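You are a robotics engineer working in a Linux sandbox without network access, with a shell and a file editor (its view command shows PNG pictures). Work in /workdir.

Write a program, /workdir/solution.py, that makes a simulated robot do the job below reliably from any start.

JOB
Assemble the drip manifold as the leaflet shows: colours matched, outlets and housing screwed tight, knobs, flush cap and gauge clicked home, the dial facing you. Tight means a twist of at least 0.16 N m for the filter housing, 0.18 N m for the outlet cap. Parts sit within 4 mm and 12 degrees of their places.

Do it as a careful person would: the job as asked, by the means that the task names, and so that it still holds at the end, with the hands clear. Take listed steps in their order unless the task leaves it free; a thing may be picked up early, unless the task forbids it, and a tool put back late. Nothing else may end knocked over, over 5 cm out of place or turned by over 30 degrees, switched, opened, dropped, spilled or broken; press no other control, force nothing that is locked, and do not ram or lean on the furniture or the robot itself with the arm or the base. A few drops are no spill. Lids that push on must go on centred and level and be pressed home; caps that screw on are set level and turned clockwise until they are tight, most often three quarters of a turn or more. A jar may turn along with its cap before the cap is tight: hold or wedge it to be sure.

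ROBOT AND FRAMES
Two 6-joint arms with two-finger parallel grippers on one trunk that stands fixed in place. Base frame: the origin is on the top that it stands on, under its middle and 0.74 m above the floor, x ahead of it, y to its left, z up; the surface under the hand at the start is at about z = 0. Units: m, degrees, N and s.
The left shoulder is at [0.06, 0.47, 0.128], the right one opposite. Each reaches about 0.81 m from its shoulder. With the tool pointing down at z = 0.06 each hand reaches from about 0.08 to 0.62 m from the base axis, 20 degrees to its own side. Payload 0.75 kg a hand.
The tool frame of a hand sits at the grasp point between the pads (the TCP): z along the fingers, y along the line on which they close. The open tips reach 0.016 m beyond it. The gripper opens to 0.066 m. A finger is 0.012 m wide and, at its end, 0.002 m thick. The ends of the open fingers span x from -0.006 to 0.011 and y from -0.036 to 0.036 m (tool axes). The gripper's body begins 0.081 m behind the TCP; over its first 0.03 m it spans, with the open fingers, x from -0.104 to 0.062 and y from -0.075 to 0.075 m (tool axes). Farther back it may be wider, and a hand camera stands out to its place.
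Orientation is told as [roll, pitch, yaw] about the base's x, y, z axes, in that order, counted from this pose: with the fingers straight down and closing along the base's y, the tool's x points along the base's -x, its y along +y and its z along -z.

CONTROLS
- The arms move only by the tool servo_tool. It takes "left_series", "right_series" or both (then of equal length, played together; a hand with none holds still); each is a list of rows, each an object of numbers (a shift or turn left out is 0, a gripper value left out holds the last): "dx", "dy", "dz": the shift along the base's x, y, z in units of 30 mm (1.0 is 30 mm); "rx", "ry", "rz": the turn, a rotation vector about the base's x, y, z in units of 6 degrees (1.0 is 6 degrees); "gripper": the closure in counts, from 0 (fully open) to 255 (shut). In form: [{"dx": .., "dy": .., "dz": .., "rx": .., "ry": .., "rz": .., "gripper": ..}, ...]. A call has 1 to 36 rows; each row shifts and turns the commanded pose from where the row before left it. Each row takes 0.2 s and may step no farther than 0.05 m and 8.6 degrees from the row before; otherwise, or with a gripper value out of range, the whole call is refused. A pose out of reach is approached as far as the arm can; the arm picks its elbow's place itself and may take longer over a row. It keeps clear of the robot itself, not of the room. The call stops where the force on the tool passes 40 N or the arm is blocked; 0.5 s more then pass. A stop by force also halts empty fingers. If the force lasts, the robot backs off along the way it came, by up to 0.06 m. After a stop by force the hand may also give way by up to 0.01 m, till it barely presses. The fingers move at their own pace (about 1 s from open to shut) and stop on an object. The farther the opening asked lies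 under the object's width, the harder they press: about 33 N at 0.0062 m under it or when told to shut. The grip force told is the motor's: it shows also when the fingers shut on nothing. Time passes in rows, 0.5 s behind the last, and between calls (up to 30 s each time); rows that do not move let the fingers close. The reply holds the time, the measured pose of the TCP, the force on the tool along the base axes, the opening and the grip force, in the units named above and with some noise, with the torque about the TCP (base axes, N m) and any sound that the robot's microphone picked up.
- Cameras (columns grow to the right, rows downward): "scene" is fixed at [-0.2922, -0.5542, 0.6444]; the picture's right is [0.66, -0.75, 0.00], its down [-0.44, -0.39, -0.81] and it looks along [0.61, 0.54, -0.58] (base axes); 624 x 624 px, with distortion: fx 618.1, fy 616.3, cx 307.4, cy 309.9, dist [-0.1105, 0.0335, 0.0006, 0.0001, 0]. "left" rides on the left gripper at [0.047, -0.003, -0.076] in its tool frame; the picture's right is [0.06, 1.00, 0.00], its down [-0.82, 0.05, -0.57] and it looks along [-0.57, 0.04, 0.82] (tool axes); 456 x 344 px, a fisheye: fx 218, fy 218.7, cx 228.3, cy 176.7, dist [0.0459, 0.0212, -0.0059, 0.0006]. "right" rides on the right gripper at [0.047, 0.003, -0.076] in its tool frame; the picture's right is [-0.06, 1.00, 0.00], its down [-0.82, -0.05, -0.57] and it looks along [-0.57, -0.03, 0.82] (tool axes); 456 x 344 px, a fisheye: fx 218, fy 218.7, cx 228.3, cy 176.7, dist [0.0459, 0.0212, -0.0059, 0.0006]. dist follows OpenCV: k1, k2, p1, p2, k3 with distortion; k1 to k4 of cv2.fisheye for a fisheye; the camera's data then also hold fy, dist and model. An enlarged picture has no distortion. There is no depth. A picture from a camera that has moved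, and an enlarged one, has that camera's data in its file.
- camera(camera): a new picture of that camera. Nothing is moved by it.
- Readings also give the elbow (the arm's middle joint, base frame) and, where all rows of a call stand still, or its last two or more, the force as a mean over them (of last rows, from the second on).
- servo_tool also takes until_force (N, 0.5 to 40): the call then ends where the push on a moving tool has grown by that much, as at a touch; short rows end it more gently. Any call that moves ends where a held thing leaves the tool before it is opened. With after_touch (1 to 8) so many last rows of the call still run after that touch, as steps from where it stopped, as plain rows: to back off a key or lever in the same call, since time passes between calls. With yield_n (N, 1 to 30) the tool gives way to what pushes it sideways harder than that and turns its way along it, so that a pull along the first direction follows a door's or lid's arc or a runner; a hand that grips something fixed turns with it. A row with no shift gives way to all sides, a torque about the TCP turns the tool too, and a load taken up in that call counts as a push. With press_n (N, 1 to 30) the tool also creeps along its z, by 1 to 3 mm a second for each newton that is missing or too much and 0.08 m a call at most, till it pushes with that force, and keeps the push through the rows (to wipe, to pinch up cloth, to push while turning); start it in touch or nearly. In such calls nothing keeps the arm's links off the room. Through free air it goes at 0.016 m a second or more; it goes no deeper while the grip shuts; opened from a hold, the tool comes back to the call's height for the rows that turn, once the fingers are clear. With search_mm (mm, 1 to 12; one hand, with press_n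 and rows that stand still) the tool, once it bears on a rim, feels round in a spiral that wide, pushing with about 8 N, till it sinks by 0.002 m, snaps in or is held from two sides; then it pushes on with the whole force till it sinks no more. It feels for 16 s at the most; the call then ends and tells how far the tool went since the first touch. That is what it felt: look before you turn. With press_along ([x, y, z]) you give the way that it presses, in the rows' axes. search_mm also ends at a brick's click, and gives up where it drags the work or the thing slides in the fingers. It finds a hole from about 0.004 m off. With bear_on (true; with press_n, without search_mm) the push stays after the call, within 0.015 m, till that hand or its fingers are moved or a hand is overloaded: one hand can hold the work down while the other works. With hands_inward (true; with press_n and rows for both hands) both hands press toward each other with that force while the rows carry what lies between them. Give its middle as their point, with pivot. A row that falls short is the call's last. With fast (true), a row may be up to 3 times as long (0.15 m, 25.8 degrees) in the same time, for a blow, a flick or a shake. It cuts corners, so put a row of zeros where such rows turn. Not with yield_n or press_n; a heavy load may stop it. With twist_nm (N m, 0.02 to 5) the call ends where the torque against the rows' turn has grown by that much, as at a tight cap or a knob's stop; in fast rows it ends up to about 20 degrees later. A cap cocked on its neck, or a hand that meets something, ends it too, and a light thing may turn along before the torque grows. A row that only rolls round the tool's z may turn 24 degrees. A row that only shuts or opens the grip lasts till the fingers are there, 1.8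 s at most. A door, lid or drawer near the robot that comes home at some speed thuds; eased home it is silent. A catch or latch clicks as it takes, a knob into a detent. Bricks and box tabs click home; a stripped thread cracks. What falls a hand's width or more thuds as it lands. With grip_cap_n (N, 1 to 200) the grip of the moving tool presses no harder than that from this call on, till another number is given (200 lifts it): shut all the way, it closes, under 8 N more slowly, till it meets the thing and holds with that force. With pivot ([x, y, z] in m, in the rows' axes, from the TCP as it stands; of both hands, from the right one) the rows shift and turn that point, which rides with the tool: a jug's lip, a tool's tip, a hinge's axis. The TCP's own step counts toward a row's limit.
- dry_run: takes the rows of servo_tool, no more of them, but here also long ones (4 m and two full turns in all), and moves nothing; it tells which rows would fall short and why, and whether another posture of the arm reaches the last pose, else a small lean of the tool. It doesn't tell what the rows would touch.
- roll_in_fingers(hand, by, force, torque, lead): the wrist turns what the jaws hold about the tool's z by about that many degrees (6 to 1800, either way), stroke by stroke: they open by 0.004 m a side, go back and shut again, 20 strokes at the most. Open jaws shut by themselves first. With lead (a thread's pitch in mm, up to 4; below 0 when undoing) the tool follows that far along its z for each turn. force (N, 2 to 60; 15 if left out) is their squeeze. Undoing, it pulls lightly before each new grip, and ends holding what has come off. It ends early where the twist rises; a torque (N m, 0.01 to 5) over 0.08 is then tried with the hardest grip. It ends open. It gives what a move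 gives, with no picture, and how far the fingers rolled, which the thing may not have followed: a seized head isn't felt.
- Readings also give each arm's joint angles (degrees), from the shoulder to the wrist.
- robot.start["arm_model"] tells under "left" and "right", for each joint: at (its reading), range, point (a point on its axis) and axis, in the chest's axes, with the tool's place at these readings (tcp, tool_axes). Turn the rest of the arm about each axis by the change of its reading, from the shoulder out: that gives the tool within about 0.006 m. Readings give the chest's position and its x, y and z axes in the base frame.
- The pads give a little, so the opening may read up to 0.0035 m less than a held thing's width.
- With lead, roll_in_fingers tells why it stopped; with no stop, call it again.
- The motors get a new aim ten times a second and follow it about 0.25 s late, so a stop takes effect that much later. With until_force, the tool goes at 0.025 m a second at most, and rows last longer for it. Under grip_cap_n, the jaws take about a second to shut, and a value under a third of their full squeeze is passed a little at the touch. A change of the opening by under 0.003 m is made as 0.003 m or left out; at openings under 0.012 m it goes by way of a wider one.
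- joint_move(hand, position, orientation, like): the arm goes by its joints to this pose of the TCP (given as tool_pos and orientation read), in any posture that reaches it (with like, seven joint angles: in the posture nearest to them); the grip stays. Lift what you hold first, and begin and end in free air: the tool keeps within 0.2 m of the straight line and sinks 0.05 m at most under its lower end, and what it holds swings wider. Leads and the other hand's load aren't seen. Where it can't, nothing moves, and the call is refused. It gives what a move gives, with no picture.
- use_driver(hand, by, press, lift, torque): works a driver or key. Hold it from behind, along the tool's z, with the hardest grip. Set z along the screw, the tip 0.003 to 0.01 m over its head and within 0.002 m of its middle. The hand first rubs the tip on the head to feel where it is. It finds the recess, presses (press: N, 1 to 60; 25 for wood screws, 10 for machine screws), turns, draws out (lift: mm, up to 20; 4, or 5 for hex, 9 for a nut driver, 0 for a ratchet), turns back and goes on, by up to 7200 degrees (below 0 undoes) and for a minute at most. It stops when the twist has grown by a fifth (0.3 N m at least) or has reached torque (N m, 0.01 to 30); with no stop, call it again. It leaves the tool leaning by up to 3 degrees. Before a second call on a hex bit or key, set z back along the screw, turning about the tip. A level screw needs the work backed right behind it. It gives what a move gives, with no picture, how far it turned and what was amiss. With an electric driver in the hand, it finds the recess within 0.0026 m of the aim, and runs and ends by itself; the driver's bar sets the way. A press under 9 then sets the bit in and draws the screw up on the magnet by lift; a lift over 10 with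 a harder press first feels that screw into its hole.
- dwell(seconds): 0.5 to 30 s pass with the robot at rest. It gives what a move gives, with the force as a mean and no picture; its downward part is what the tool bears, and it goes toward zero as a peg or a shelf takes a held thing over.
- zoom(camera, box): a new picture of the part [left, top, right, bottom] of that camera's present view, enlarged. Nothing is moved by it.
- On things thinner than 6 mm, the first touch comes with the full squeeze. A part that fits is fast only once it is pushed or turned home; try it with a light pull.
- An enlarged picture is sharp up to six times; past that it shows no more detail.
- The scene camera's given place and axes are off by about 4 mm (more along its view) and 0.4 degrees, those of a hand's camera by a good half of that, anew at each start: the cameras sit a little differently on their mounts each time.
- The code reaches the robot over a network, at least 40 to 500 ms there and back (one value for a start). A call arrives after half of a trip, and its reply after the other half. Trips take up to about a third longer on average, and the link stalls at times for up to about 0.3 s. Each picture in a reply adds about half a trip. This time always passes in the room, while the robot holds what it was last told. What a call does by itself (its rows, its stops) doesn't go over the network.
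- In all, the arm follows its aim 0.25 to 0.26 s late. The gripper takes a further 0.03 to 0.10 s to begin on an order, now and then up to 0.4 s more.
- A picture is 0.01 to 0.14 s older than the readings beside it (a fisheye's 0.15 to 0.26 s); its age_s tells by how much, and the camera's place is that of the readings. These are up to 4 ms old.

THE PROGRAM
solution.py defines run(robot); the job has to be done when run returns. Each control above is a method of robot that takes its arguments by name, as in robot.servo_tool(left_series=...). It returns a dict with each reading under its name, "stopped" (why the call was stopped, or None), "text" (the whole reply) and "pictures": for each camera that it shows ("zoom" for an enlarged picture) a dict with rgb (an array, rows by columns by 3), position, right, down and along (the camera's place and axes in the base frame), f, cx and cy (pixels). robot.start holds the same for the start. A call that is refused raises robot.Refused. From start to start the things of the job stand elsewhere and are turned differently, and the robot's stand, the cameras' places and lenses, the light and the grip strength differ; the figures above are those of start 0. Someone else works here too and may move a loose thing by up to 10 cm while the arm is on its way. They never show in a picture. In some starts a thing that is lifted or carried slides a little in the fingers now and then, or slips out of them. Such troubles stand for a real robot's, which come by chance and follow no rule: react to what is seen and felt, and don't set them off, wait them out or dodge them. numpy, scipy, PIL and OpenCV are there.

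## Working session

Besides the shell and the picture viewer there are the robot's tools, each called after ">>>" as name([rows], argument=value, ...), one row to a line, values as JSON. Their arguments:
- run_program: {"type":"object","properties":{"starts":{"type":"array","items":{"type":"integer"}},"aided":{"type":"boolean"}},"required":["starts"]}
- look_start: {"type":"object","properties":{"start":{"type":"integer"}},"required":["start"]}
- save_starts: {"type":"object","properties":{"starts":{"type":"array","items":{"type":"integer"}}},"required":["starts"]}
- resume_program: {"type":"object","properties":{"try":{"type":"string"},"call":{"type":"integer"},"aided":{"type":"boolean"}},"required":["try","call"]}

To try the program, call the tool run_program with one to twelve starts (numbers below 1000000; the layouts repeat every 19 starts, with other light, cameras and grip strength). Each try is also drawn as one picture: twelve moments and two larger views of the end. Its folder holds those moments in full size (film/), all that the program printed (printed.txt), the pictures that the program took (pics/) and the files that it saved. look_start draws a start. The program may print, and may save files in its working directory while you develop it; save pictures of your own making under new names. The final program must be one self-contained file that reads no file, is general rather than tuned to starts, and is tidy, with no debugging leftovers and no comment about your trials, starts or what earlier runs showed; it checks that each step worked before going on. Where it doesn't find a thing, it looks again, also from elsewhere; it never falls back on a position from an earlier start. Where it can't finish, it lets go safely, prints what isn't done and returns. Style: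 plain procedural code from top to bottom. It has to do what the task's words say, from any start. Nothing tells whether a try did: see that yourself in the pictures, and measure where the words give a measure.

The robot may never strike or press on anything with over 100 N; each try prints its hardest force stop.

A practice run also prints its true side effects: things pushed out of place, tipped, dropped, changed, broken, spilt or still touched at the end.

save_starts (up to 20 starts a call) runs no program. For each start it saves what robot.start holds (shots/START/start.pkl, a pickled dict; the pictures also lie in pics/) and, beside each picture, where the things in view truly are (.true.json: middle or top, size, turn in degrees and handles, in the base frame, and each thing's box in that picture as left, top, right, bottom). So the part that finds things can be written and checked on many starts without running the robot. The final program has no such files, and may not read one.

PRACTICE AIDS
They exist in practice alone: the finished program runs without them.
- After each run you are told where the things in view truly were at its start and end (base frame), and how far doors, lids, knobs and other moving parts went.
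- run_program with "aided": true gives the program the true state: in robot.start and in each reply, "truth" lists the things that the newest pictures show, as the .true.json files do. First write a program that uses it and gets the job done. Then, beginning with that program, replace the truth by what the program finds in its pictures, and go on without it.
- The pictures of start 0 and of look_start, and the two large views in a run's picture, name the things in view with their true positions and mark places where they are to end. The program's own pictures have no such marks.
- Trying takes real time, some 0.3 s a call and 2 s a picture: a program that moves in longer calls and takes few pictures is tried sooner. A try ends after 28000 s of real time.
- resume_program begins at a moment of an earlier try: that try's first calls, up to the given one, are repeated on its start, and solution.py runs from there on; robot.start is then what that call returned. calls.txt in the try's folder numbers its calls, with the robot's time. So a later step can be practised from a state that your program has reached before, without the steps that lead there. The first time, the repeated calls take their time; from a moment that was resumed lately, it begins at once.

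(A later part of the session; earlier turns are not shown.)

```bash
cd /workdir && cat src/s5_sight.py src/s6_find.py
```

```text
# ---------------------------------------------------------------- looking

# A finger as the hulls of its blade and its knuckle: z, half its width, and its inner and outer face (mm).
FINGER = [[(17, 6.8, -0.7, 3.5), (-40, 19.5, 1, 24), (-62, 19.5, 3, 24)],
          [(-34, 15, 4, 33), (-40, 21, 4, 35), (-52, 22, 4, 35), (-90, 16, 4, 38)]]


def finger_hulls(opening):
    return [np.array([(x * width, side * (opening / 2 / MM + face), z) for z, width, *faces in hull
                      for face in faces for x in (-1, 1)]) * MM for hull in FINGER for side in (-1, 1)]


def place_picture(job, arm, pic):
    """Gives a picture its camera's best known pose and marks what the fingers hide."""
    mount = true_mount(arm, job.errors)
    pic['tool'] = true_tool(arm, pic['reading'], job.errors)
    pic['pose'] = pic['tool'] @ mount
    hidden = np.zeros(pic['rgb'].shape[:2], np.uint8)
    for hull in finger_hulls(pic['opening']):
        points = carry(inv(mount), np.vstack([(hull[:, None] * share + hull * (1 - share)).reshape(-1, 3)
                                              for share in (0.25, 0.5)]))
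        corners = np.clip(project(pic, points[points[:, 2] > 0.004]), -3000, 3000).astype(np.int32)
        cv2.fillConvexPoly(hidden, cv2.convexHull(corners), 1)
    if pic.get('model') == 'fisheye':
        rows, columns = np.indices(hidden.shape)
        hidden[np.hypot(columns - pic['cx'], rows - pic['cy']) > 0.545 * hidden.shape[1]] = 1
    pic['hidden'] = cv2.dilate(hidden, np.ones((5, 5), np.uint8)) > 0


def take_picture(job, arm, middle=None, radius=None):
    """The hand camera's whole view, or an enlarged part that holds a ball."""
    if middle is None:
        pic = dict(job.robot.camera(camera=arm.hand)['pictures'][arm.hand])
    else:
        seen = carry(inv(tool_pose(job, arm) @ true_mount(arm, job.errors)), middle)
        half = np.clip(arm.lens['f'] * np.arctan(radius / norm(seen)), 38, 170)
        centre = np.clip(project(arm.lens, seen), half, np.array(arm.lens['size']) - half)
        pic = dict(job.robot.zoom(camera=arm.hand, box=np.r_[centre - half, centre + half].tolist())['pictures']['zoom'])
        pic.update(cx=pic['cx'] - 0.5, cy=pic['cy'] - 0.5)
    pic.update(reading=camera_reading(pic) @ inv(arm.mount), opening=job.reply[arm.hand + '_opening'], soft={})
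    place_picture(job, arm, pic)
    return pic


def whole_shape(job, thing):
    """A thing's solids, with those of whatever sits in it."""
    return thing.shape + [solid for part in job.things if part.base is thing for solid in placed(part.shape, part.pose)]


def backdrop_for(job, but):
    """The solids of everything known, except one thing and whatever sits in it."""
    others = [thing for thing in job.things + [job.board] if but not in (thing, thing.base)]
    return GROUND + [solid for thing in others for solid in placed(thing.shape, pose_of(job, thing))]


def pose_of(job, thing):
    """Things that are held, or that sit in something, ride with what carries them."""
    if thing is job.board:
        return true_board(job.errors)
    if thing.arm:
        return tool_pose(job, thing.arm) @ thing.pose
    return pose_of(job, thing.base) @ thing.pose if thing.base else thing.pose


def sight_board(job, arm, pic, least=22):
    """Corrects the filter by the manifold's edges in a picture. Tells whether enough of them were found."""
    def seen(errors):
        return inv(true_tool(arm, pic['reading'], errors) @ true_mount(arm, errors)) @ true_board(errors)

    back = inv(seen(job.errors))
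    slopes = np.array([to_twist(back @ seen(job.errors + step)) for step in np.eye(len(job.errors)) * 1e-6]).T / 1e-6
    doubt = slopes @ job.doubt @ slopes.T
    fit = find_shape(pic, whole_shape(job, job.board), true_board(job.errors), backdrop_for(job, job.board), doubt)
    surprise = np.sqrt(fit.twist @ inv(doubt) @ fit.twist)
    DEV.log('board', arm.hand, 'match', fit.match, fit.count, 'surprise', surprise, 'move', (carry(fit.pose, fit.middle) - carry(true_board(job.errors), fit.middle)) / MM, fit.twist[3:] / DEG)  #D
    if fit.match < 0.45 or fit.count < least or surprise > min(fit.count / 5, 9):
        return False
    gain = job.doubt @ slopes.T @ inv(doubt)
    for _ in range(3):
        job.errors = job.errors + gain @ to_twist(inv(pic['pose'] @ seen(job.errors)) @ fit.pose)
    job.doubt = job.doubt - gain @ (doubt - fit.doubt) @ gain.T
    passing = slice(arm.errors + 15, arm.errors + 21)
    job.doubt[passing, passing] += np.diag(ARM_DOUBT[15:] ** 2) / 10
    place_picture(job, arm, pic)
    return True


def allow_for_sliding(job, shift=0.0015, turn=0.25 * DEG):
    """The manifold is loose, so it may have moved a little whenever it was touched."""
    job.doubt[:3, :3] += np.diag([shift, shift, turn]) ** 2


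def sight_board_again(job, arm, pic):
    """Finds the manifold in a whole picture, also if it has been pushed, unless the fingers hide nearly all of it."""
    if len(visible_edges(pic, job.board.shape, true_board(job.errors), backdrop_for(job, job.board)).points) < 50:
        return
    for shift in (0, 0.008, 0.03):
        allow_for_sliding(job, shift, 3 * shift)
        if sight_board(job, arm, pic, 45 if shift else 22):
            return
    job.lost = True
    raise Trouble('the manifold is not where it was')



# ---------------------------------------------------------------- finding things

PALETTE = dict(COLOURS, table=TABLE, board=BOARD, wood=WOOD, brass=BRASS, white=WHITE, clear=CLEAR)
SORTS = list(PALETTE) + ['black', 'unseen']


def chroma(colours):
    logs = np.log(np.asarray(colours, np.float32) + 8)
    return logs[..., ::2] - logs[..., 1:2]


def sorts_of(colours):
    """The number, in SORTS, of each colour."""
    sorts = ((chroma(colours)[..., None, :] - chroma(list(PALETTE.values()))) ** 2).sum(-1).argmin(-1)
    return np.where(np.max(colours, -1) < 58, SORTS.index('black'), sorts)


def over_table(points):
    return (abs(points[..., 1]) < 0.56) & (points[..., 0] > -0.08) & (points[..., 0] < 0.68)


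def sort_pixels(arm, pic):
    """Sorts a picture's pixels by colour. The table's colour makes up for the light and the camera's cast."""
    if 'sorts' not in pic:
        pixels = np.argwhere(~pic['hidden'][::6, ::6])[:, ::-1] * 6
        colours = softened(pic)[pixels[:, 1], pixels[:, 0]][over_table(at_height(pic, pixels, 0))]
        tones = chroma(colours)
        greenish = (norm(tones - chroma(TABLE / arm.gain), axis=1) < 0.15) & (colours[:, 1] > 60)
        if greenish.sum() > 200:
            arm.gain = TABLE / np.median(colours[greenish], axis=0)
        pic['sorts'] = np.where(pic['hidden'], SORTS.index('unseen'), sorts_of(softened(pic) * arm.gain))
    return pic['sorts']


def vivid(arm, pic):
    """For each of the four colours, the pixels of its hue, even where white print thins it."""
    sort_pixels(arm, pic)
    tones, hues = chroma(softened(pic) * arm.gain), unit(chroma(list(COLOURS.values())))
    return (unit(tones) @ hues.T > 0.92) & ((norm(tones, axis=2) > 0.3) & ~pic['hidden'])[..., None]


AKIN = np.eye(len(SORTS))
for one, other in (('white', 'clear'), ('white', 'board'), ('brass', 'wood'), ('orange', 'wood'), ('blue', 'clear'),
                   ('green', 'black'), ('blue', 'black'), ('red', 'black'), ('clear', 'white'), ('wood', 'board'),
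                   ('red', 'wood'), ('red', 'orange'), ('wood', 'orange'), ('wood', 'brass'), ('table', 'white')):
    AKIN[SORTS.index(one), SORTS.index(other)] = 0.6
CUBE = np.array([(x, y, z) for x in (-1, 1) for y in (-1, 1) for z in (-1, 1)])


def likeness(pic, shape, pose):
    """How well the sorted pixels agree with a shape at a pose, and how much of the shape is in view."""
    solids = placed(shape, inv(pic['pose']) @ pose)
    corners = np.vstack([carry(solid.frame, CUBE) for solid in solids])
    if corners[:, 2].min() < 0.01:
        return 0.0, 0.0
    corners = np.clip(project(pic, corners), -200, 650)
    low, size = corners.min(0), np.ptp(corners, axis=0) + 1
    low, size = low - 0.12 * size.min(), size + 0.24 * size.min()
    pixels = low + size * np.indices((30, 30)).reshape(2, -1).T / 29
    seen = in_view(pic, pixels, 0)
    if seen.sum() < 50:
        return 0.0, 0.0
    which = cast(solids, rays(pic, pixels), np.zeros(3))[2]
    inside = which[seen] >= 0
    if inside.sum() < 10:
        return 0.0, 0.0
    u, v = np.minimum(pixels[seen].round().astype(int), np.array(pic['sorts'].shape[::-1]) - 1).T
    found, wanted = pic['sorts'][v, u], sorts_of([solid.colour for solid in shape])
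    agreeing = AKIN[wanted[which[seen]], found][inside].sum()
    stray = (found[~inside, None] == wanted[wanted != SORTS.index('table')]).any(1).sum()
    return agreeing / (inside.sum() + stray), inside.sum() / (which >= 0).sum()


def resting(shape, pose):
    """The pose, raised or lowered until the shape just touches the table."""
    lows = [solid.frame[2, 3] - abs(solid.frame[2, 2]) - (norm if solid.round else np.sum)(abs(solid.frame[2, :2]))
            for solid in placed(shape, pose)]
    return shifted(z=-min(lows)) @ pose


# For each kind of thing: the colours that it is sought by, and the tilts in which it can rest, the usual one first.
KINDS = {'knob': (['white'], (0, 90)), 'insert': (list(COLOURS), (0, 75, 180)), 'cap': (['black'], (0, 90)),
         'screen': (['white', 'clear'], (0, 90)), 'housing': (['clear', 'white'], (96, 0)),
         'flush cap': (['brass'], (0, 90)), 'gauge': (['brass', 'white'], (-90,)), 'marker': (list(COLOURS), (90,)),
         'stand': (['wood'], (0,)), 'rack': (['wood'], (0,))}
ROUND = ('knob', 'insert', 'cap', 'screen', 'housing', 'flush cap')


def new_thing(kind, colour, pose, base=None):
    """A thing's pose is told from the arm that holds it, else from the base that it sits in, else from the robot."""
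    return Record(kind=kind, colour=colour, shape=part_shape(kind, colour), pose=pose, arm=None, base=base, trust=1.0,
                  moves=0)


def is_loose(thing):
    return not (thing.arm or thing.base)


def is_upright(pose):
    return pose[2, 2] > 0.9


def is_on_end(thing):
    return thing.kind in ROUND and abs(thing.pose[2, 2]) > 0.9


def middle_of(job, thing):
    points = shape_points(thing.shape)
    return carry(pose_of(job, thing), (points.min(0) + points.max(0)) / 2)


def guesses_for(pic, sort, pixel, area):
    """Things, in each way that they can rest, whose parts of that colour would show as this patch."""
    for kind, (sought_by, tilts) in KINDS.items():
        if sort not in sought_by:
            continue
        colour = sort if sort in COLOURS else None
        shape = part_shape(kind, colour)
        own = [solid for solid in shape if AKIN[sorts_of(solid.colour), SORTS.index(sort)]]
        sizes = np.array([np.sort(norm(solid.frame[:3, :3], axis=0))[1:].prod() * 4 for solid in own])
        middle = np.average([solid.frame[:3, 3] for solid in own], axis=0, weights=sizes)
        for tilt in tilts:
            yaws = range(0, 180, 20) if sort == 'wood' else [0] if tilt in (0, 180) else range(0, 360, 30)
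            poses = [resting(shape, turned(z=yaw * DEG) @ turned(y=tilt * DEG)) for yaw in yaws]
            spot = at_height(pic, pixel, carry(poses[0], middle)[2])
            if 0.12 < area * (norm(spot - pic['pose'][:3, 3]) / pic['f']) ** 2 / sizes.sum() < 2.6:
                poses = [shifted(*spot - carry(pose, middle)) @ pose for pose in poses]
                yield new_thing(kind, colour, max(poses, key=lambda pose: likeness(pic, shape, pose)[0]))


def climb(job, pics, thing, sizes=(1, 0.5, 0.25)):
    """Slides and turns a thing on the table, in ever smaller steps, while its likeness in some pictures grows."""
    def score(pose):
        return sum(likeness(pic, thing.shape, pose)[0] for pic in pics)

    best, steps = score(thing.pose), np.vstack([np.eye(3), -np.eye(3)])
    for size in sizes:
        for x, y, yaw in (steps[steps[:, 2] == 0] if is_on_end(thing) else steps) * size * (4 * MM, 4 * MM, 10 * DEG):
            move = shifted(x, y) @ turned_about(shifted(*middle_of(job, thing)), yaw)
            for _ in range(4):
                value = score(move @ thing.pose)
                if value <= best:
                    break
                best, thing.pose = value, move @ thing.pose
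    return best


def blot_out(pic, solids, margin):
    """Marks as unseen what some solids cover."""
    grid = np.indices(pic['sorts'].shape)[::-1, 1::3, 1::3]
    if 'rays' not in pic:
        pic['rays'] = rays(pic, grid.reshape(2, -1).T)
    covered = cast(placed(solids, inv(pic['pose'])), pic['rays'], np.zeros(3))[2] >= 0
    covered = cv2.resize(covered.reshape(grid.shape[1:]).astype(np.uint8), pic['sorts'].shape[::-1])
    pic['hidden'] = pic['hidden'] | (cv2.dilate(covered, np.ones((2 * margin + 1,) * 2, np.uint8)) > 0)


def bare_table(job, arm, pic):
    """A picture's sorted pixels, with everything marked as unseen that can't be a loose thing."""
    pic = dict(pic, sorts=sort_pixels(arm, pic))
    pixels = np.moveaxis(np.indices(pic['sorts'].shape)[::-1], 0, -1)
    pic['hidden'] = cv2.dilate(pic['hidden'].astype(np.uint8), np.ones((13, 13), np.uint8)) > 0
    pic['hidden'] |= ~over_table(at_height(pic, pixels, 0.01))
    seated = [solid for thing in job.things if not is_loose(thing) for solid in placed(thing.shape, pose_of(job, thing))]
    blot_out(pic, placed(job.board.shape, true_board(job.errors)) + job.fixtures + seated, 4)
    return pic


def candidates_in(job, pic, sorts=('wood', 'brass', 'black', 'white', 'clear', *COLOURS)):
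    """Things that the coloured patches of a picture may be."""
    found = []
    for sort in sorts:
        mask = ((pic['sorts'] == SORTS.index(sort)) & ~pic['hidden']).astype(np.uint8)
        _, _, stats, centres = cv2.connectedComponentsWithStats(cv2.morphologyEx(mask, cv2.MORPH_OPEN, np.ones((3, 3))))
        for area, centre in zip(stats[1:, cv2.CC_STAT_AREA], centres[1:]):
            guesses = [(likeness(pic, guess.shape, guess.pose)[0], guess) for guess in guesses_for(pic, sort, centre, area)]
            found += [guess for value, guess in sorted(guesses, key=lambda pair: -pair[0])[:4] if value > 0.25]
    for guess in found:
        climb(job, [pic], guess)
    return found


def trust_in(job, pic, thing):
    """A thing's likeness, weighed by how closely and fully it is seen, by its size and by how usual its tilt is."""
    value, seen = likeness(pic, thing.shape, thing.pose)
    grain = norm(middle_of(job, thing) - pic['pose'][:3, 3]) / pic['f'] / MM
    usual = abs(thing.pose[2, 2] - np.cos(KINDS[thing.kind][1][0] * DEG)) < 0.3
    size = norm(np.ptp(shape_points(thing.shape), axis=0))
    if value < 0.45 or seen < 0.6:
        return 0.0
    return value + 0.12 * usual + 0.15 * np.log(size / 0.035) - 0.4 * (1 - seen) - 0.15 * max(grain - 0.5, 0)


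def overlap(one, other):
    """Whether two loose things would have to be in the same space."""
    solids = placed(one.shape, one.pose), placed(other.shape, other.pose)
    cores = [np.vstack([carry(solid.frame, 0.4 * CUBE) for solid in own]) for own in solids]
    return clearance(cores[0], solids[1]) < 0 or clearance(cores[1], solids[0]) < 0


def scan(job, arm, pic):
    """Brings the list of loose things up to date with a picture."""
    pic = bare_table(job, arm, pic)
    doubted = []
    for thing in [thing for thing in job.things if is_loose(thing)]:
        if likeness(pic, thing.shape, thing.pose)[1] > 0.6:
            again = new_thing(thing.kind, thing.colour, thing.pose)
            if climb(job, [pic], again) > 0.6 and thing.trust > max(0.7, trust_in(job, pic, again) - 0.1):
                blot_out(pic, placed(again.shape, again.pose), 2)
            else:
                doubted.append((thing, again))
    found, accepted = candidates_in(job, pic) + [again for _, again in doubted], []
    while found:
        for guess in found:
            guess.trust = trust_in(job, pic, guess)
        found = sorted([guess for guess in found if guess.trust > 0.4], key=lambda guess: guess.trust)
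        if found:
            accepted.append(found.pop())
            blot_out(pic, placed(accepted[-1].shape, accepted[-1].pose), 2)
            found = [guess for guess in found if not overlap(guess, accepted[-1])]
    for thing, again in doubted:
        value, seen = likeness(pic, again.shape, again.pose)
        if value < 0.25 and seen > 0.6 and thing.kind not in ('stand', 'rack'):
            DEV.log('gone', thing.kind, thing.pose[:3, 3])  #D
            job.things.remove(thing)
    for guess in accepted:
        take_in(job, guess)


def take_in(job, guess):
    """Adds a finding to the known things, unless a better one stands against it."""
    rivals = [thing for thing in job.things if is_loose(thing) and overlap(thing, guess)]
    if any(thing.trust > guess.trust for thing in rivals):
        return
    same = [thing for thing in rivals if (thing.kind, thing.colour) == (guess.kind, guess.colour)][:1]
    job.things = [thing for thing in job.things if thing not in rivals or thing in same]
    if same:
        unturned = is_on_end(guess) and guess.pose[:3, 2] @ same[0].pose[:3, 2] > 0.9
        same[0].pose = moved_to(same[0].pose, guess.pose[:3, 3]) if unturned else guess.pose
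        same[0].trust = guess.trust
    else:
        job.things.append(guess)


def refine(job, pic, thing, shift=3.0):
    """Lays a resting thing's edges on the picture's. Tells how well they match."""
    pose = pose_of(job, thing)
    level = inv(pose) @ shifted(*middle_of(job, thing))
    doubt = spread((shift, shift, 1.5), (0.7, 0.7, 0.01 if is_on_end(thing) else 6), level)
    fit = find_shape(pic, whole_shape(job, thing), pose, backdrop_for(job, thing), doubt)
    DEV.keep(pic)  #D
    if fit.match > 0.3:
        thing.pose = thing.pose @ from_twist(fit.twist)
    return fit.match
```

```bash
cd /workdir && cat src/s7_move.py src/s8_plan.py
```

```text
# ---------------------------------------------------------------- moving about

# The gripper's rail, its camera, the bracket opposite and the wrist, as boxes in the tool's frame (mm).
HAND_BOXES = [(-25, 25, -75, 75, -105, -81), (30, 62, -12, 12, -95, -68), (-104, -25, -22, 22, -150, -86),
              (-35, 35, -35, 35, -230, -105)]
HAND_BODY = np.array([(x, y, z) for x0, x1, y0, y1, z0, z1 in HAND_BOXES for x in np.linspace(x0, x1, 4)
                      for y in np.linspace(y0, y1, 2 + (y1 - y0) // 20) for z in np.linspace(z0, z1, 3)]) * MM
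TIP = 0.016
OVERHEAD = 0.165
RUN_UP = np.array([0.5, 1.2, 1.0, 0.6, 0.8, 0.6]) * DEG
SHOULDER = np.eye(6)[1]


def hand_points(opening):
    """Points on the hand's surface, in the tool's frame."""
    points = [HAND_BODY]
    for hull in FINGER:
        levels = np.array(hull)[::-1]
        z = np.linspace(levels[0, 0], levels[-1, 0], 12)
        width, inner, outer = (np.interp(z, levels[:, 0], column) for column in levels.T[1:])
        points += [np.c_[x * width, side * (opening / 2 / MM + face), z] * MM
                   for x in (-1, 0, 1) for face in (inner, outer) for side in (-1, 1)]
    return np.vstack(points)


def shape_points(shape):
    """Points on a shape's surface."""
    around = np.arange(8) * np.pi / 4
    ring = np.c_[np.cos(around), np.sin(around)]
    return np.vstack([carry(solid.frame, np.c_[ring if solid.round else ring.round(), np.full(8, z)])
                      for solid in shape for z in (-1, 0, 1)])


def clearance(points, solids, enough=0.012):
    """The least distance between points and solids, as far as it is under what is enough."""
    frames = np.array([solid.frame for solid in solids])
    extent = abs(frames[:, :3, :3]).sum(2) + enough
    near = ((frames[:, :3, 3] + extent > points.min(0)) & (frames[:, :3, 3] - extent < points.max(0))).all(1)
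    for number in np.flatnonzero(near):
        halves = norm(frames[number, :3, :3], axis=0)
        local = abs((points - frames[number, :3, 3]) @ (frames[number, :3, :3] / halves))
        beyond = local - halves
        if solids[number].round:
            beyond[:, :2] = (norm(local[:, :2], axis=1) - halves[0])[:, None] * (1, 0) - (0, 1)
        enough = min(enough, (norm(np.maximum(beyond, 0), axis=1) + np.minimum(beyond.max(1), 0)).min())
    return enough


def obstacles(job, but=None):
    """Everything that stands on the table, except one thing."""
    solids = placed(job.board.shape, true_board(job.errors)) + job.fixtures
    return solids + [solid for thing in job.things if thing is not but and not thing.arm
                     for solid in placed(thing.shape, pose_of(job, thing))]


def grip_row(opening):
    return {'gripper': float(np.clip((0.066 - opening) / 0.00026, 0, 255))}


def set_grip(job, arm, opening, force=200):
    servo(job, arm, [grip_row(opening)], grip_cap_n=force)
    return job.reply[arm.hand + '_opening']


def within_reach(arm, pose):
    """The pose, drawn towards the middle of the arm's range until the arm can take it."""
    outward = unit((pose[:3, 3] - arm.shoulder) * (1, 1, 0))
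    for shift in np.arange(0, 0.2, 0.005):
        for tried in (shifted(*-shift * outward) @ pose, shifted(*shift * outward) @ pose):
            if leeway(arm, tried) >= 0:
                return tried
    return pose


def raised(arm, pose, height):
    return within_reach(arm, shifted(z=height) @ pose)


def overhead(arm, pose):
    """The pose, raised until hand and load pass over everything."""
    points = hand_points(0.066)
    if arm.held:
        points = np.vstack([points, carry(arm.held.pose, shape_points(arm.held.shape))])
    return raised(arm, pose, max(0, OVERHEAD - carry(pose, points)[:, 2].min()))


def upward(arm, pose):
    """Poses on the way from a pose to the height for travelling."""
    top = overhead(arm, pose)
    return [raised(arm, pose, height) for height in np.arange(0.04, top[2, 3] - pose[2, 3] - 0.01, 0.04)] + [top]


def travel(job, arm, goal, opening=None):
    """Goes up, across and down to a pose. The fingers open or close on the way across."""
    rise, descent = upward(arm, tool_pose(job, arm)), upward(arm, goal)[::-1]
    first, last = joints_for(arm, rise[-1]), joints_for(arm, descent[0])
    shares = np.linspace(0, 1, 2 + int(abs(last - first).max() / (15 * DEG)))[1:-1]
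    across = [overhead(arm, pose_for(arm, first + share * (last - first))) for share in shares]
    commands = commands_for(job, arm, [joints_at(job, arm, pose) for pose in rise + across + descent + [goal]])
    rows = rows_through(arm, commands, 0.049) + STILL
    if opening is not None:
        rows[len(rise)] = dict(rows[len(rise)], **grip_row(opening))
    if servo(job, arm, rows):
        raise Trouble('the %s arm was stopped on its way: %s' % (arm.hand, job.reply['stopped']))


def approach(job, arm, goal, back=0.02, again=False, stride=0.005):
    """Friction swallows small moves and fast ones scatter. So this one takes a run-up from above and arrives slowly."""
    there = joints_at(job, arm, goal)
    run_up = there - joints_at(job, arm, raised(arm, goal, back))
    run_up = np.where(run_up < -0.3 * RUN_UP, -1, 1) * np.maximum(abs(run_up), RUN_UP)
    lead = joint_state(job, arm)[1] if again else np.where(run_up > 0, PLAY[1], PLAY[0])
    rows = rows_through(arm, commands_for(job, arm, [there - run_up]) + [there - run_up + lead])
    rows.insert(-1, {})
    if servo(job, arm, rows + rows_through(arm, [there - run_up + lead, there + lead], stride) + STILL):
        raise Trouble('the %s hand met something: %s' % (arm.hand, job.reply['stopped']))


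def dip(job, arm, depth):
    """Lowers the tool a little by the shoulder alone, which keeps it best on its line."""
    joints, lead = joint_state(job, arm)
    angle = depth / norm((tool_pose(job, arm)[:3, 3] - arm.shoulder)[:2]) + max(0, PLAY[1, 1] - lead[1])
    servo(job, arm, rows_through(arm, [joints + lead, joints + lead + SHOULDER * angle], 0.005) + STILL)


def make_way(job, arm):
    """Takes the other arm to its own side."""
    other = job.arms[arm is job.arms[0]]
    if norm(tool_pose(job, other)[:3, 3] - rest_pose(other)[:3, 3]) > 0.05:
        travel(job, other, rest_pose(other))


def rest_pose(arm):
    return pointing((0.31, 0.5 * arm.side, 0.24), 0)
# ---------------------------------------------------------------- planning a move

# How a kind of thing is gripped, standing and otherwise: its width there and the fingertips' height on it (mm).
GRIPS = {'knob': ([(25.8, 3.5)], [(25.8, 8)]), 'insert': ([(25, 18)], [(25, 20.5)]), 'cap': ([(36, 7)], [(36, 12)]),
         'screen': ([(26, 42)], [(26, 40)]), 'housing': ([(46.2, 33)], [(46.2, 35)]),
         'flush cap': ([(22, 3.5)], [(22, 8)]), 'gauge': ([(20.4, 38)], [(44, 45), (20, 12.5)]),
         'marker': ([(4, 79)], [(44, 85)])}
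SPINS = [turned(z=spin * DEG) for spin in range(0, 360, 15)]
BENT = 37 * DEG       # with a straighter elbow, the joints' friction alone comes near the force that stops the arm


def grasps_of(thing):
    """Widths and tool poses in the thing's frame. Flat things are taken by their faces where they stand."""
    upright = is_upright(thing.pose)
    yaws = (0,) if thing.kind in ROUND else (90, -90) if upright else (0, 180)
    for width, tips in np.array(GRIPS[thing.kind][not upright]) * MM:
        hand = hand_points(width + 0.004)
        for yaw, lean in product(np.array(yaws) * DEG, np.arange(-150, 151, 7.5) * DEG):
            if upright:
                grasp = pointing((0, 0, tips + 0.006 * abs(np.sin(lean))), yaw, lean) @ shifted(z=-TIP)
            else:
                grasp = pointing((0, 0, tips), yaw, lean) @ shifted(z=0.003 - TIP)
            if clearance(carry(grasp, hand), thing.shape) > 0:
                yield width, grasp


def alike(thing, pose):
    """The poses in which a thing looks the same and can be gripped with the fingers level."""
    if thing.kind not in ROUND:
        return [pose]
    return [pose @ spin for spin in (SPINS if abs(pose[2, 2]) > 0.9 else SPINS[::12])]


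def above_table(tool):
    """The pose, raised if need be so that the fingertips stay off the table."""
    lowest = carry(tool, [(-0.006, 0, TIP), (0.006, 0, TIP)])[:, 2].min()
    return shifted(z=max(0, 0.001 - lowest)) @ tool


def in_range(arm, tool, entry, bent=0.0):
    """Whether the arm reaches a pose, and the same so much higher, with a little to spare."""
    spare = unit((tool[:3, 3] - arm.shoulder) * (1, 1, 0)) * 0.005 + (0, 0, entry)
    return min(leeway(arm, tool), leeway(arm, shifted(*spare) @ tool)) > 0 and joints_for(arm, tool)[2] > bent


def room_for(arm, solids, tool, hand):
    """The least room that the hand has on its way down to a pose."""
    points = np.vstack([carry(raised(arm, tool, height), hand) for height in (0, 0.03, 0.07, 0.12)])
    return min(clearance(points, solids), carry(tool, HAND_BODY)[:, 2].min() - 0.006)


def free_turn(arm, solids, seat, grasp, hand):
    """How far the hand can go round a seat's axis from a grasp: back (below zero) and clockwise."""
    limits = []
    for sense in (-1, 1):
        for angle in np.arange(10, 310, 10) * sense * DEG:
            tool = turned_about(seat, angle) @ seat @ grasp
            if (not in_range(arm, tool, 0.01, BENT) or sense * joints_for(arm, tool)[5] > 152 * DEG
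                    or clearance(carry(tool, hand), solids) < 0.003):
                break
        limits.append(angle - sense * 10 * DEG)
    return limits


def best_frame(arm, solids, frames, grasp, hand, place=None):
    """The cost of the best of several poses for a thing in this grasp, and that pose."""
    entry, bent = (place.entry + 0.008, BENT) if place else (0.02, 0)
    options, best = [], (np.inf, None)
    for frame in frames:
        tool = above_table(frame @ grasp)
        if tilt_of(tool) < 67 * DEG and in_range(arm, tool, entry, bent):
            joints = joints_for(arm, tool)
            facing = place.view * angle_between(tool[:3, 0] * (1, 1, 0), place.camera) if place else 0.6 * joints[5]
            options.append(((tilt_of(tool) / (15 * DEG)) ** 2 + abs(facing) + 0.5 * abs(joints[3]), frame, tool))
    for cost, frame, tool in sorted(options, key=lambda option: option[0]):
        if cost >= best[0]:
            break
        room = room_for(arm, solids, tool, hand)
        cost += ((0.012 - room) / 0.003) ** 2
        if room > 0.0015 and cost < best[0]:
            best = cost, frame
    if place and place.twist and best[0] < np.inf:
        back, forth = free_turn(arm, solids, best[1], grasp, hand)
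        return best[0] + (200 * DEG / (forth - back + DEG)) ** 2, best[1]
    return best


def plan_move(job, arms, thing, frames, place=None):
    """The best arm and grasp for taking a thing to one of these poses, if there is any."""
    def least_cost(grip):
        return sum((tilt_of(frame @ grip[1]) / (15 * DEG)) ** 2 for frame in (pose, frames[0]))

    solids, pose, best = obstacles(job, thing), pose_of(job, thing), None
    for width, grasp in sorted(grasps_of(thing), key=least_cost):
        if least_cost((width, grasp)) > (best.cost if best else 42):
            break
        for arm, gap in product(arms, (0.02, 0.012)):
            opening = min(width + gap, 0.066)
            leaving = hand_points(min(width + 0.011, 0.066))
            cost, start = best_frame(arm, solids, alike(thing, pose), grasp, hand_points(opening),
                                     place if thing.base is job.board else None)
            more, end = best_frame(arm, solids, frames, grasp, leaving, place) if cost < np.inf else (np.inf, None)
            cost += more + 2 * (gap < 0.02)
            if cost < np.inf and thing.base is job.board:
                rolls = [joints_for(arm, frame @ grasp)[5] for frame in (start, end)]
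                cost += np.inf if np.ptp(rolls) > np.pi else 0
            if cost < (best.cost if best else np.inf):
                best = Record(cost=cost, arm=arm, thing=thing, grasp=grasp, start=start, end=end, width=width,
                              opening=opening, room=room_for(arm, solids, end @ grasp, leaving),
                              tilt=tilt_of(end @ grasp))
    return best


def free_spots(job, thing, arm):
    """Spots on the table with room round them and within an arm's easy reach, the best first."""
    solids, spots = obstacles(job, thing), []
    here = pose_of(job, thing)[:3, 3]
    near = here if norm((here - arm.shoulder)[:2]) < 0.5 else (0.22, 0)
    for x in np.arange(0.1, 0.5, 0.02):
        for y in np.arange(-0.4, 0.41, 0.02):
            if 0.24 < np.hypot(x - arm.shoulder[0], y - arm.shoulder[1]) < 0.55:
                room = clearance(np.array([(x, y, 0.01), (x, y, 0.06)]), solids, 0.07)
                if room > 0.035:
                    spots.append((np.hypot(x - near[0], y - near[1]) - 3 * room, x, y))
    return [shifted(x, y) for _, x, y in sorted(spots)]


def plan_setting_down(job, thing, arm, tilt):
    """A move to a spot from which this arm can take the thing on: from above, or, if it is to lie, by its upper end."""
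    def handy(frame):
        return any(best_frame(arm, solids, alike(thing, frame), grasp, hand_points(min(width + 0.02, 0.066)))[0]
                   < (20 if tilt else 3) for width, grasp in onward)

    rest, solids, plans = resting(thing.shape, turned(y=tilt * DEG)), obstacles(job, thing), []
    onward = [(width, grasp) for width, grasp in grasps_of(new_thing(thing.kind, thing.colour, rest))
              if abs(tilt_of(grasp) - 45 * DEG * bool(tilt)) < DEG and width > 0.015]
    for rank, spot in enumerate(free_spots(job, thing, arm)[:48:4]):
        frames = [spot @ spin @ rest for spin in SPINS]
        frames = list(filter(handy, frames)) if tilt else frames * handy(frames[0])
        plan = plan_move(job, job.arms, thing, frames) if frames else None
        if plan:
            plans.append((plan.cost + rank / 2, rank, plan))
            if plan.room > 0.008 and plan.tilt < 10 * DEG + abs(np.arccos(pose_of(job, thing)[2, 2]) - abs(tilt) * DEG) / 2:
                break
    return min(plans)[2] if plans else None
```

```bash
cd /workdir && cat src/s9_handle.py
```

```text
# ---------------------------------------------------------------- taking and setting down

HOVER = 0.06


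def close_up(job, arm, thing, margin=0.025):
    radius = norm(np.ptp(shape_points(thing.shape), axis=0)) / 2 + margin
    return take_picture(job, arm, middle_of(job, thing), radius)


def holds(job, arm):
    return job.reply[arm.hand + '_opening'] > max(arm.width - 0.009, 0.0005)


def check_in_hand(job, arm, pic):
    """Makes sure that the held thing is still in the fingers, and measures how it sits there."""
    def fitted(shifts, turns):
        doubt = spread(shifts, turns, inv(thing.pose) @ shifted(z=TIP))
        return find_shape(pic, thing.shape, pic['tool'] @ thing.pose, backdrop_for(job, thing), doubt)

    thing = arm.held
    if not holds(job, arm):
        raise Trouble('the %s has left the fingers' % thing.kind)
    fit = fitted((2, 0.7, 2), (0.3, 0.3 if thing.kind in ROUND else 2, 0.3))
    if fit.match < 0.4:
        slid = fitted((6, 1, 6), (1, 8, 1))
        DEV.log('slid?', fit.match, slid.match, slid.count)  #D
        fit = slid if slid.match > 0.6 and slid.count > 25 else fit
    DEV.case(job, arm, pic, 'hand ' + thing.kind); DEV.keep(pic); DEV.show(pic, 'hand ' + thing.kind)  #D
    if fit.match > 0.3:
        thing.pose = thing.pose @ from_twist(fit.twist)
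    DEV.log('in hand', to_twist(thing.pose @ arm.grasp) / np.r_[[MM] * 3, [DEG] * 3], 'match', fit.match, fit.count)  #D


def shut_on(job, arm, thing, frame):
    """Shuts the fingers on a thing that stands at this pose."""
    width = set_grip(job, arm, 0)
    DEV.state(job, arm, 'shut')  #D
    if not max(arm.width - 0.005, 0.0005) < width < arm.width + 0.003:
        raise Trouble('the fingers did not get hold of the %s' % thing.kind)
    pose = inv(tool_pose(job, arm)) @ frame
    thing.pose = shifted(y=-carry(pose, arm.grasp[:3, 3])[1]) @ pose
    thing.arm, thing.base, arm.held = arm, None, thing


def grip(job, plan):
    """Grips a thing as planned, after a close look at it."""
    arm, thing = plan.arm, plan.thing
    thing.pose = thing.pose @ inv(pose_of(job, thing)) @ plan.start
    arm.grasp, arm.width = plan.grasp, plan.width
    DEV.log('TAKE', thing.colour, thing.kind, arm.hand, plan.start[:3, 3], 'cost', plan.cost, 'tilts', tilt_of(plan.start @ plan.grasp) / DEG, plan.tilt / DEG, 'room', plan.room / MM, 't', job.reply['clock'])  #D

    def grasp():
        return above_table(pose_of(job, thing) @ plan.grasp)

    make_way(job, arm)
    travel(job, arm, raised(arm, grasp(), HOVER), plan.opening)
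    pic = take_picture(job, arm)
    if thing.base is job.board:
        sight_board_again(job, arm, pic)
    elif thing.base:
        follow_rack(job, arm, pic, thing.base)
    else:
        scan(job, arm, pic)
    DEV.case(job, arm, pic, 'hover ' + thing.kind); DEV.show(pic, 'hover ' + thing.kind)  #D
    if thing not in job.things or (abs(difference(pose_of(job, thing), plan.start)) > np.repeat((0.02, 0.4), 3)).any():
        raise Trouble('the %s is not where it was' % thing.kind)
    thing.trust -= 0.3
    for attempt in range(4):
        pic = close_up(job, arm, thing, 0.05 if thing.base else 0.025)
        DEV.case(job, arm, pic, 'look ' + thing.kind, i=job.things.index(thing))  #D
        if thing.base is job.board:
            sight_board(job, arm, pic)
        else:
            match = refine(job, pic, thing.base or thing, 2 if attempt else 3)
            if attempt == 0 and (match < 0.25 or room_for(arm, obstacles(job, thing), grasp(), hand_points(plan.opening)) < 0):
                DEV.show(pic, 'look ' + thing.kind); DEV.log('look', match)  #D
                raise Trouble('the %s cannot be taken as planned' % thing.kind)
        miss = difference(grasp(), tool_pose(job, arm))
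        DEV.show(pic, 'look ' + thing.kind); DEV.log('look', 0. if thing.base is job.board else match, 'miss', miss[:3] / MM, miss[3:] / DEG)  #D
        if norm(miss[:2]) < 0.002 + 0.0005 * attempt and abs(miss[2]) < 0.0025:
            break
        approach(job, arm, shifted(z=0 if attempt else 0.001) @ grasp(), 0.02 if attempt else 0.03, attempt > 0)
    shut_on(job, arm, thing, pose_of(job, thing))
    thing.trust = 1.0


def lift(job, arm):
    follow(job, arm, [raised(arm, tool_pose(job, arm), height) for height in (0.015, 0.03, 0.05)], 0.02)
    check_in_hand(job, arm, close_up(job, arm, arm.held))


def loosen(job, arm, base, pose):
    """Opens the fingers round the held thing, which then rests in a base, or on the table, at this pose."""
    thing = arm.held
    relax(job, arm)
    thing.arm, thing.base, thing.pose, arm.held = None, base, pose, None
    set_grip(job, arm, arm.width + 0.011)


def withdraw(job, arm):
    follow(job, arm, [raised(arm, tool_pose(job, arm), height) for height in (0.015, 0.035, HOVER)], 0.025)


def set_down(job, arm, frame):
    """Lowers the held thing on to the table and lets go of it there."""
    thing = arm.held
    travel(job, arm, raised(arm, frame @ inv(thing.pose), 0.04))
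    check_in_hand(job, arm, close_up(job, arm, thing))
    approach(job, arm, shifted(z=0.004) @ within_reach(arm, frame @ inv(thing.pose)), 0.025)
    dip(job, arm, pose_of(job, thing)[2, 3] - frame[2, 3] + 0.004)
    DEV.state(job, arm, 'down', (pose_of(job, thing)[:3, 3] - frame[:3, 3]) / MM)  #D
    loosen(job, arm, None, moved_to(frame, np.r_[pose_of(job, thing)[:2, 3], frame[2, 3]]))
    thing.trust = 0.8
    withdraw(job, arm)


# ---------------------------------------------------------------- putting a part in

UP, DOWN = (0, 0, 1), [0, 0, -1]


def seat_of(job, place):
    return true_board(job.errors) @ place.frame


def offset_from(job, place):
    """Where the part's lower end is, told from where it belongs."""
    return pose_of(job, place.thing)[:3, 3] - seat_of(job, place)[:3, 3]


def over_seat(job, arm, place, height):
    """The tool's pose that holds its load so high over the seat."""
    return within_reach(arm, shifted(z=height) @ seat_of(job, place) @ inv(arm.held.pose))


def line_up(job, arm, place, height, tolerance):
    """Brings the held thing closely over its place, by what one picture shows of both."""
    for attempt in range(6):
        approach(job, arm, over_seat(job, arm, place, height + (0.0045 if attempt else 0.007)), again=attempt > 0)
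        if attempt in (0, 3):
            pic = take_picture(job, arm, carry(seat_of(job, place), (0, 0, height + 0.01)), 0.06)
            sight_board(job, arm, pic)
            DEV.keep(pic)  #D
            check_in_hand(job, arm, pic)
        DEV.log('line up', offset_from(job, place) / MM - (0, 0, height / MM))  #D
        if norm(offset_from(job, place)[:2]) < tolerance * (1 + attempt / 6):
            return
    if norm(offset_from(job, place)[:2]) > 0.004:
        raise Trouble('the %s cannot be brought over its place' % place.kind)


def scribble(job, arm, size):
    """Rubs the held thing quickly to and fro with the wrist, and sweeps it slowly across that."""
    joints, lead = joint_state(job, arm)
    tool = tool_pose(job, arm)
    ends = np.array([(pose_for(arm, joints + step) @ arm.held.pose)[:3, 3] for step in np.eye(7, 6, -1) * 1e-6])
    slopes = (ends[1:] - ends[0]).T / 1e-6 * (1, 1, 0, 1, 1, 0)
    along = unit(np.cross(tool[:3, 2], UP) if tilt_of(tool) > 20 * DEG else (ends[0] - arm.shoulder) * (1, 1, 0))
    slack = 0.0013 + 1.2 * GIVE @ (along @ slopes) ** 2
    rub = np.r_[0, 0, 0, np.linalg.pinv(slopes[:2, 3:5]) @ along[:2], 0] * (size + slack)
    sweep = np.linalg.pinv(slopes) @ np.cross(along, UP) * (size + 0.0013)
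    shares = np.interp(range(33), (0, 8, 24, 32), (0, 1, -1, 0))
    commands, drag = [], 0
    for row, (share, step) in enumerate(zip(shares, np.diff(shares, prepend=0))):
        drag = np.clip(drag + 6 * step * sweep[1], PLAY[0, 1] - PLAY[1, 1], 0) * (row < 32)
        commands.append(joints + lead + rub * np.sin(row * np.pi / 2) + sweep * share + SHOULDER * drag)
    servo(job, arm, rows_through(arm, commands) + STILL)


def sink(job, arm, place, firmly=False):
    """Lowers the held thing till it is in. If it catches on a rim, feels for the way, lightly at first."""
    height = aim = offset_from(job, place)[2]
    sizes = [0.001, 0.002, 0.0035]
    while height > place.inside and not has_clicked(job):
        if height - aim < 0.003:
            step = min(max(height - place.mouth + 0.003, 0.004), 0.008) if height > place.mouth - 0.007 else 0.006
            dip(job, arm, step)
            aim = min(aim, height + 0.003) - step
            DEV.state(job, arm, 'dip', offset_from(job, place) / MM, 'aim', aim / MM)  #D
        elif sizes:
            scribble(job, arm, sizes.pop(0))
            DEV.state(job, arm, 'scribbled', offset_from(job, place) / MM)  #D
        elif firmly:
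            servo(job, arm, STILL * 3, press_n=8, press_along=DOWN, search_mm=4)
            DEV.state(job, arm, 'searched', offset_from(job, place) / MM)  #D
            aim, firmly = offset_from(job, place)[2], False
        else:
            return False
        height = offset_from(job, place)[2]
    if height - aim < 0.003 and not place.click:
        dip(job, arm, 0.005)
    DEV.state(job, arm, 'sunk', offset_from(job, place) / MM)  #D
    return True


def put_in(job, arm, place):
    """Carries the held thing to its place and lowers it in."""
    travel(job, arm, raised(arm, over_seat(job, arm, place, place.entry), 0.03))
    job.heard, place.turned = '', 0.0
    pic = take_picture(job, arm)
    sight_board_again(job, arm, pic)
    DEV.show(pic, 'base'); DEV.checkpoint(job, 'over ' + place.kind)  #D
    for attempt in range(3):
        if place.entry > place.mouth:
            line_up(job, arm, place, place.entry, 0.0025)
        line_up(job, arm, place, place.mouth, 0.001)
        sunk = sink(job, arm, place, attempt > 0)
        allow_for_sliding(job)
        if sunk:
            return
        relax(job, arm)
        follow(job, arm, [over_seat(job, arm, place, place.entry + 0.015)], 0.02)
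    raise Trouble('the %s would not go in' % place.kind)


# ---------------------------------------------------------------- making it fast

PITCH, THREAD = 0.002, 0.0062
TIGHT = 0.3           # N m, which leaves room for the error of the reading


def has_clicked(job):
    return 'snap' in job.heard or 'click' in job.heard


def press(job, arm, forces):
    """Presses straight down, ever harder, till something clicks. Tells whether it did."""
    for force in forces:
        if not has_clicked(job):
            servo(job, arm, STILL * 12, press_n=force, press_along=DOWN)
            DEV.state(job, arm, 'pressed', force, job.heard)  #D
    return has_clicked(job)


def press_on_top(job, arm, place):
    """Presses a part home with the shut fingertips. Tells whether it clicked."""
    top = shape_points(place.thing.shape)[:, 2].max()
    over = moved_to(tool_pose(job, arm), carry(pose_of(job, place.thing), (0, 0, top + 0.006))) @ shifted(z=-TIP)
    set_grip(job, arm, 0.004)
    for attempt in range(2):
        approach(job, arm, over, again=attempt > 0)
    dip(job, arm, 0.008)
    clicked = press(job, arm, (20, 26, 30))
    relax(job, arm)
    withdraw(job, arm)
    set_grip(job, arm, 0.066)
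    return clicked


def go_round(job, arm, place, angle, pitch=0.0, push=0.0, pace=8.3, **options):
    """Turns the hand clockwise about the seat's axis, following a thread. Tells how far it got."""
    tool, seat = tool_pose(job, arm), seat_of(job, place)
    path = [shifted(z=-pitch * by / (2 * np.pi)) @ turned_about(seat, by) @ tool
            for by in np.linspace(0, angle, 2 + int(abs(angle) / (pace * DEG)))[1:]]
    commands = commands_for(job, arm, [joints_at(job, arm, pose) for pose in path])
    commands[1:] = [command + SHOULDER * push for command in commands[1:]]
    servo(job, arm, rows_through(arm, commands, turn=8.55) + STILL * 2, **options)
    short = -difference(path[-1], tool_pose(job, arm))[5] * np.sign(angle)
    return angle - np.sign(angle) * ((short + 20 * DEG) % (2 * np.pi) - 20 * DEG)


def regrip(job, arm, place, by, height):
    """Lets go of a part on its thread, goes round it and grips it again."""
    thing = arm.held
    loosen(job, arm, job.board, place.frame @ shifted(z=height))
    go_round(job, arm, place, by)
    sight_board(job, arm, take_picture(job, arm))
    spin = heading((inv(seat_of(job, place)) @ tool_pose(job, arm) @ inv(arm.grasp))[:, 0])
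    frame = seat_of(job, place) @ shifted(z=height) @ turned(z=spin)
    for attempt in range(3):
        miss = difference(frame @ arm.grasp, tool_pose(job, arm))
        DEV.log('regrip', miss[:3] / MM, miss[3:] / DEG)  #D
        if norm(miss[:2]) < 0.0025 and abs(miss[2]) < 0.004 and norm(miss[3:]) < 2.5 * DEG:
            break
        approach(job, arm, frame @ arm.grasp, 0.012, attempt > 0)
    shut_on(job, arm, thing, frame)


def screw(job, arm, place):
    """Turns the held part clockwise, stroke by stroke, till it is tight. Tells whether it got tight."""
    hand = hand_points(min(arm.width + 0.011, 0.066))
    back, forth = free_turn(arm, obstacles(job, place.thing), seat_of(job, place), arm.grasp, hand)
    at = 0
    DEV.log('strokes', back / DEG, forth / DEG)  #D
    for _ in range(int(2200 * DEG / max(forth - back, 45 * DEG)) + 1):
        by = go_round(job, arm, place, forth - at, PITCH, 0.3 * DEG, twist_nm=0.25)
        at, place.turned = at + by, place.turned + by
        DEV.state(job, arm, 'stroke', by / DEG, 'total', place.turned / DEG, offset_from(job, place) / MM, (job.reply['stopped'] or '')[:60])  #D
        if job.reply['stopped'] and place.turned < 1.5 * 360 * DEG:      # too early to be tight, so it is cocked
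            by = go_round(job, arm, place, back - at, PITCH)
            at, place.turned = at + by, place.turned + by
            continue
        if job.reply['stopped']:
            at += go_round(job, arm, place, 12 * DEG, pace=2)
            DEV.state(job, arm, 'tightened')  #D
            if job.reply[arm.hand + '_wrist_torque'][2] > TIGHT:
                return True
        regrip(job, arm, place, back - at, max(THREAD - place.turned * PITCH / (2 * np.pi), 0))
        at = back
    return False


def height_seen(job, arm, place):
    """Looks at a part that was put in its place. Tells how high over its seat it is, or None if it is not there."""
    thing, pic = place.thing, close_up(job, arm, place.thing, 0.035)
    sight_board(job, arm, pic)
    DEV.case(job, arm, pic, 'check ' + thing.kind, i=job.things.index(thing)); DEV.keep(pic)  #D
    doubt = spread((0.4, 0.4, 3), (0.7, 0.7, 0.01 if thing.kind in ROUND else 4))
    fit = max((fit_shape(pic, thing.shape, shifted(z=height) @ seat_of(job, place), backdrop_for(job, thing), doubt,
                         (16, 12, 8, 6, 4, 3)) for height in (0, 0.005, 0.01)), key=lambda fit: fit.match)
    DEV.keep(pic); DEV.show(pic, 'check ' + thing.kind); DEV.log('check', fit.match, fit.count, to_twist(inv(seat_of(job, place)) @ fit.pose) / np.r_[[MM] * 3, [DEG] * 3])  #D
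    return fit.pose[2, 3] - seat_of(job, place)[2, 3] if fit.match > 0.25 else None


def finish(job, arm, place):
    """Clicks or screws home the part that the hand holds in its place, lets go of it and checks it."""
    fast = screw(job, arm, place) if place.twist else press(job, arm, (20, 26)) if place.click else True
    allow_for_sliding(job)
    loosen(job, arm, job.board, place.frame)
    height = height_seen(job, arm, place)
    withdraw(job, arm)
    if place.click and not fast and place.kind in ROUND and height is not None:
        fast = press_on_top(job, arm, place)
    if not (place.click or place.twist):
        height = height_seen(job, arm, place) if height is None or height > 0.004 else height
        fast = height is not None and height < 0.004
    place.done = fast
    if not fast:
        place.thing.pose = place.frame @ shifted(z=max(height or 0, 0))
        raise Trouble('the %s is not home' % place.kind)
```

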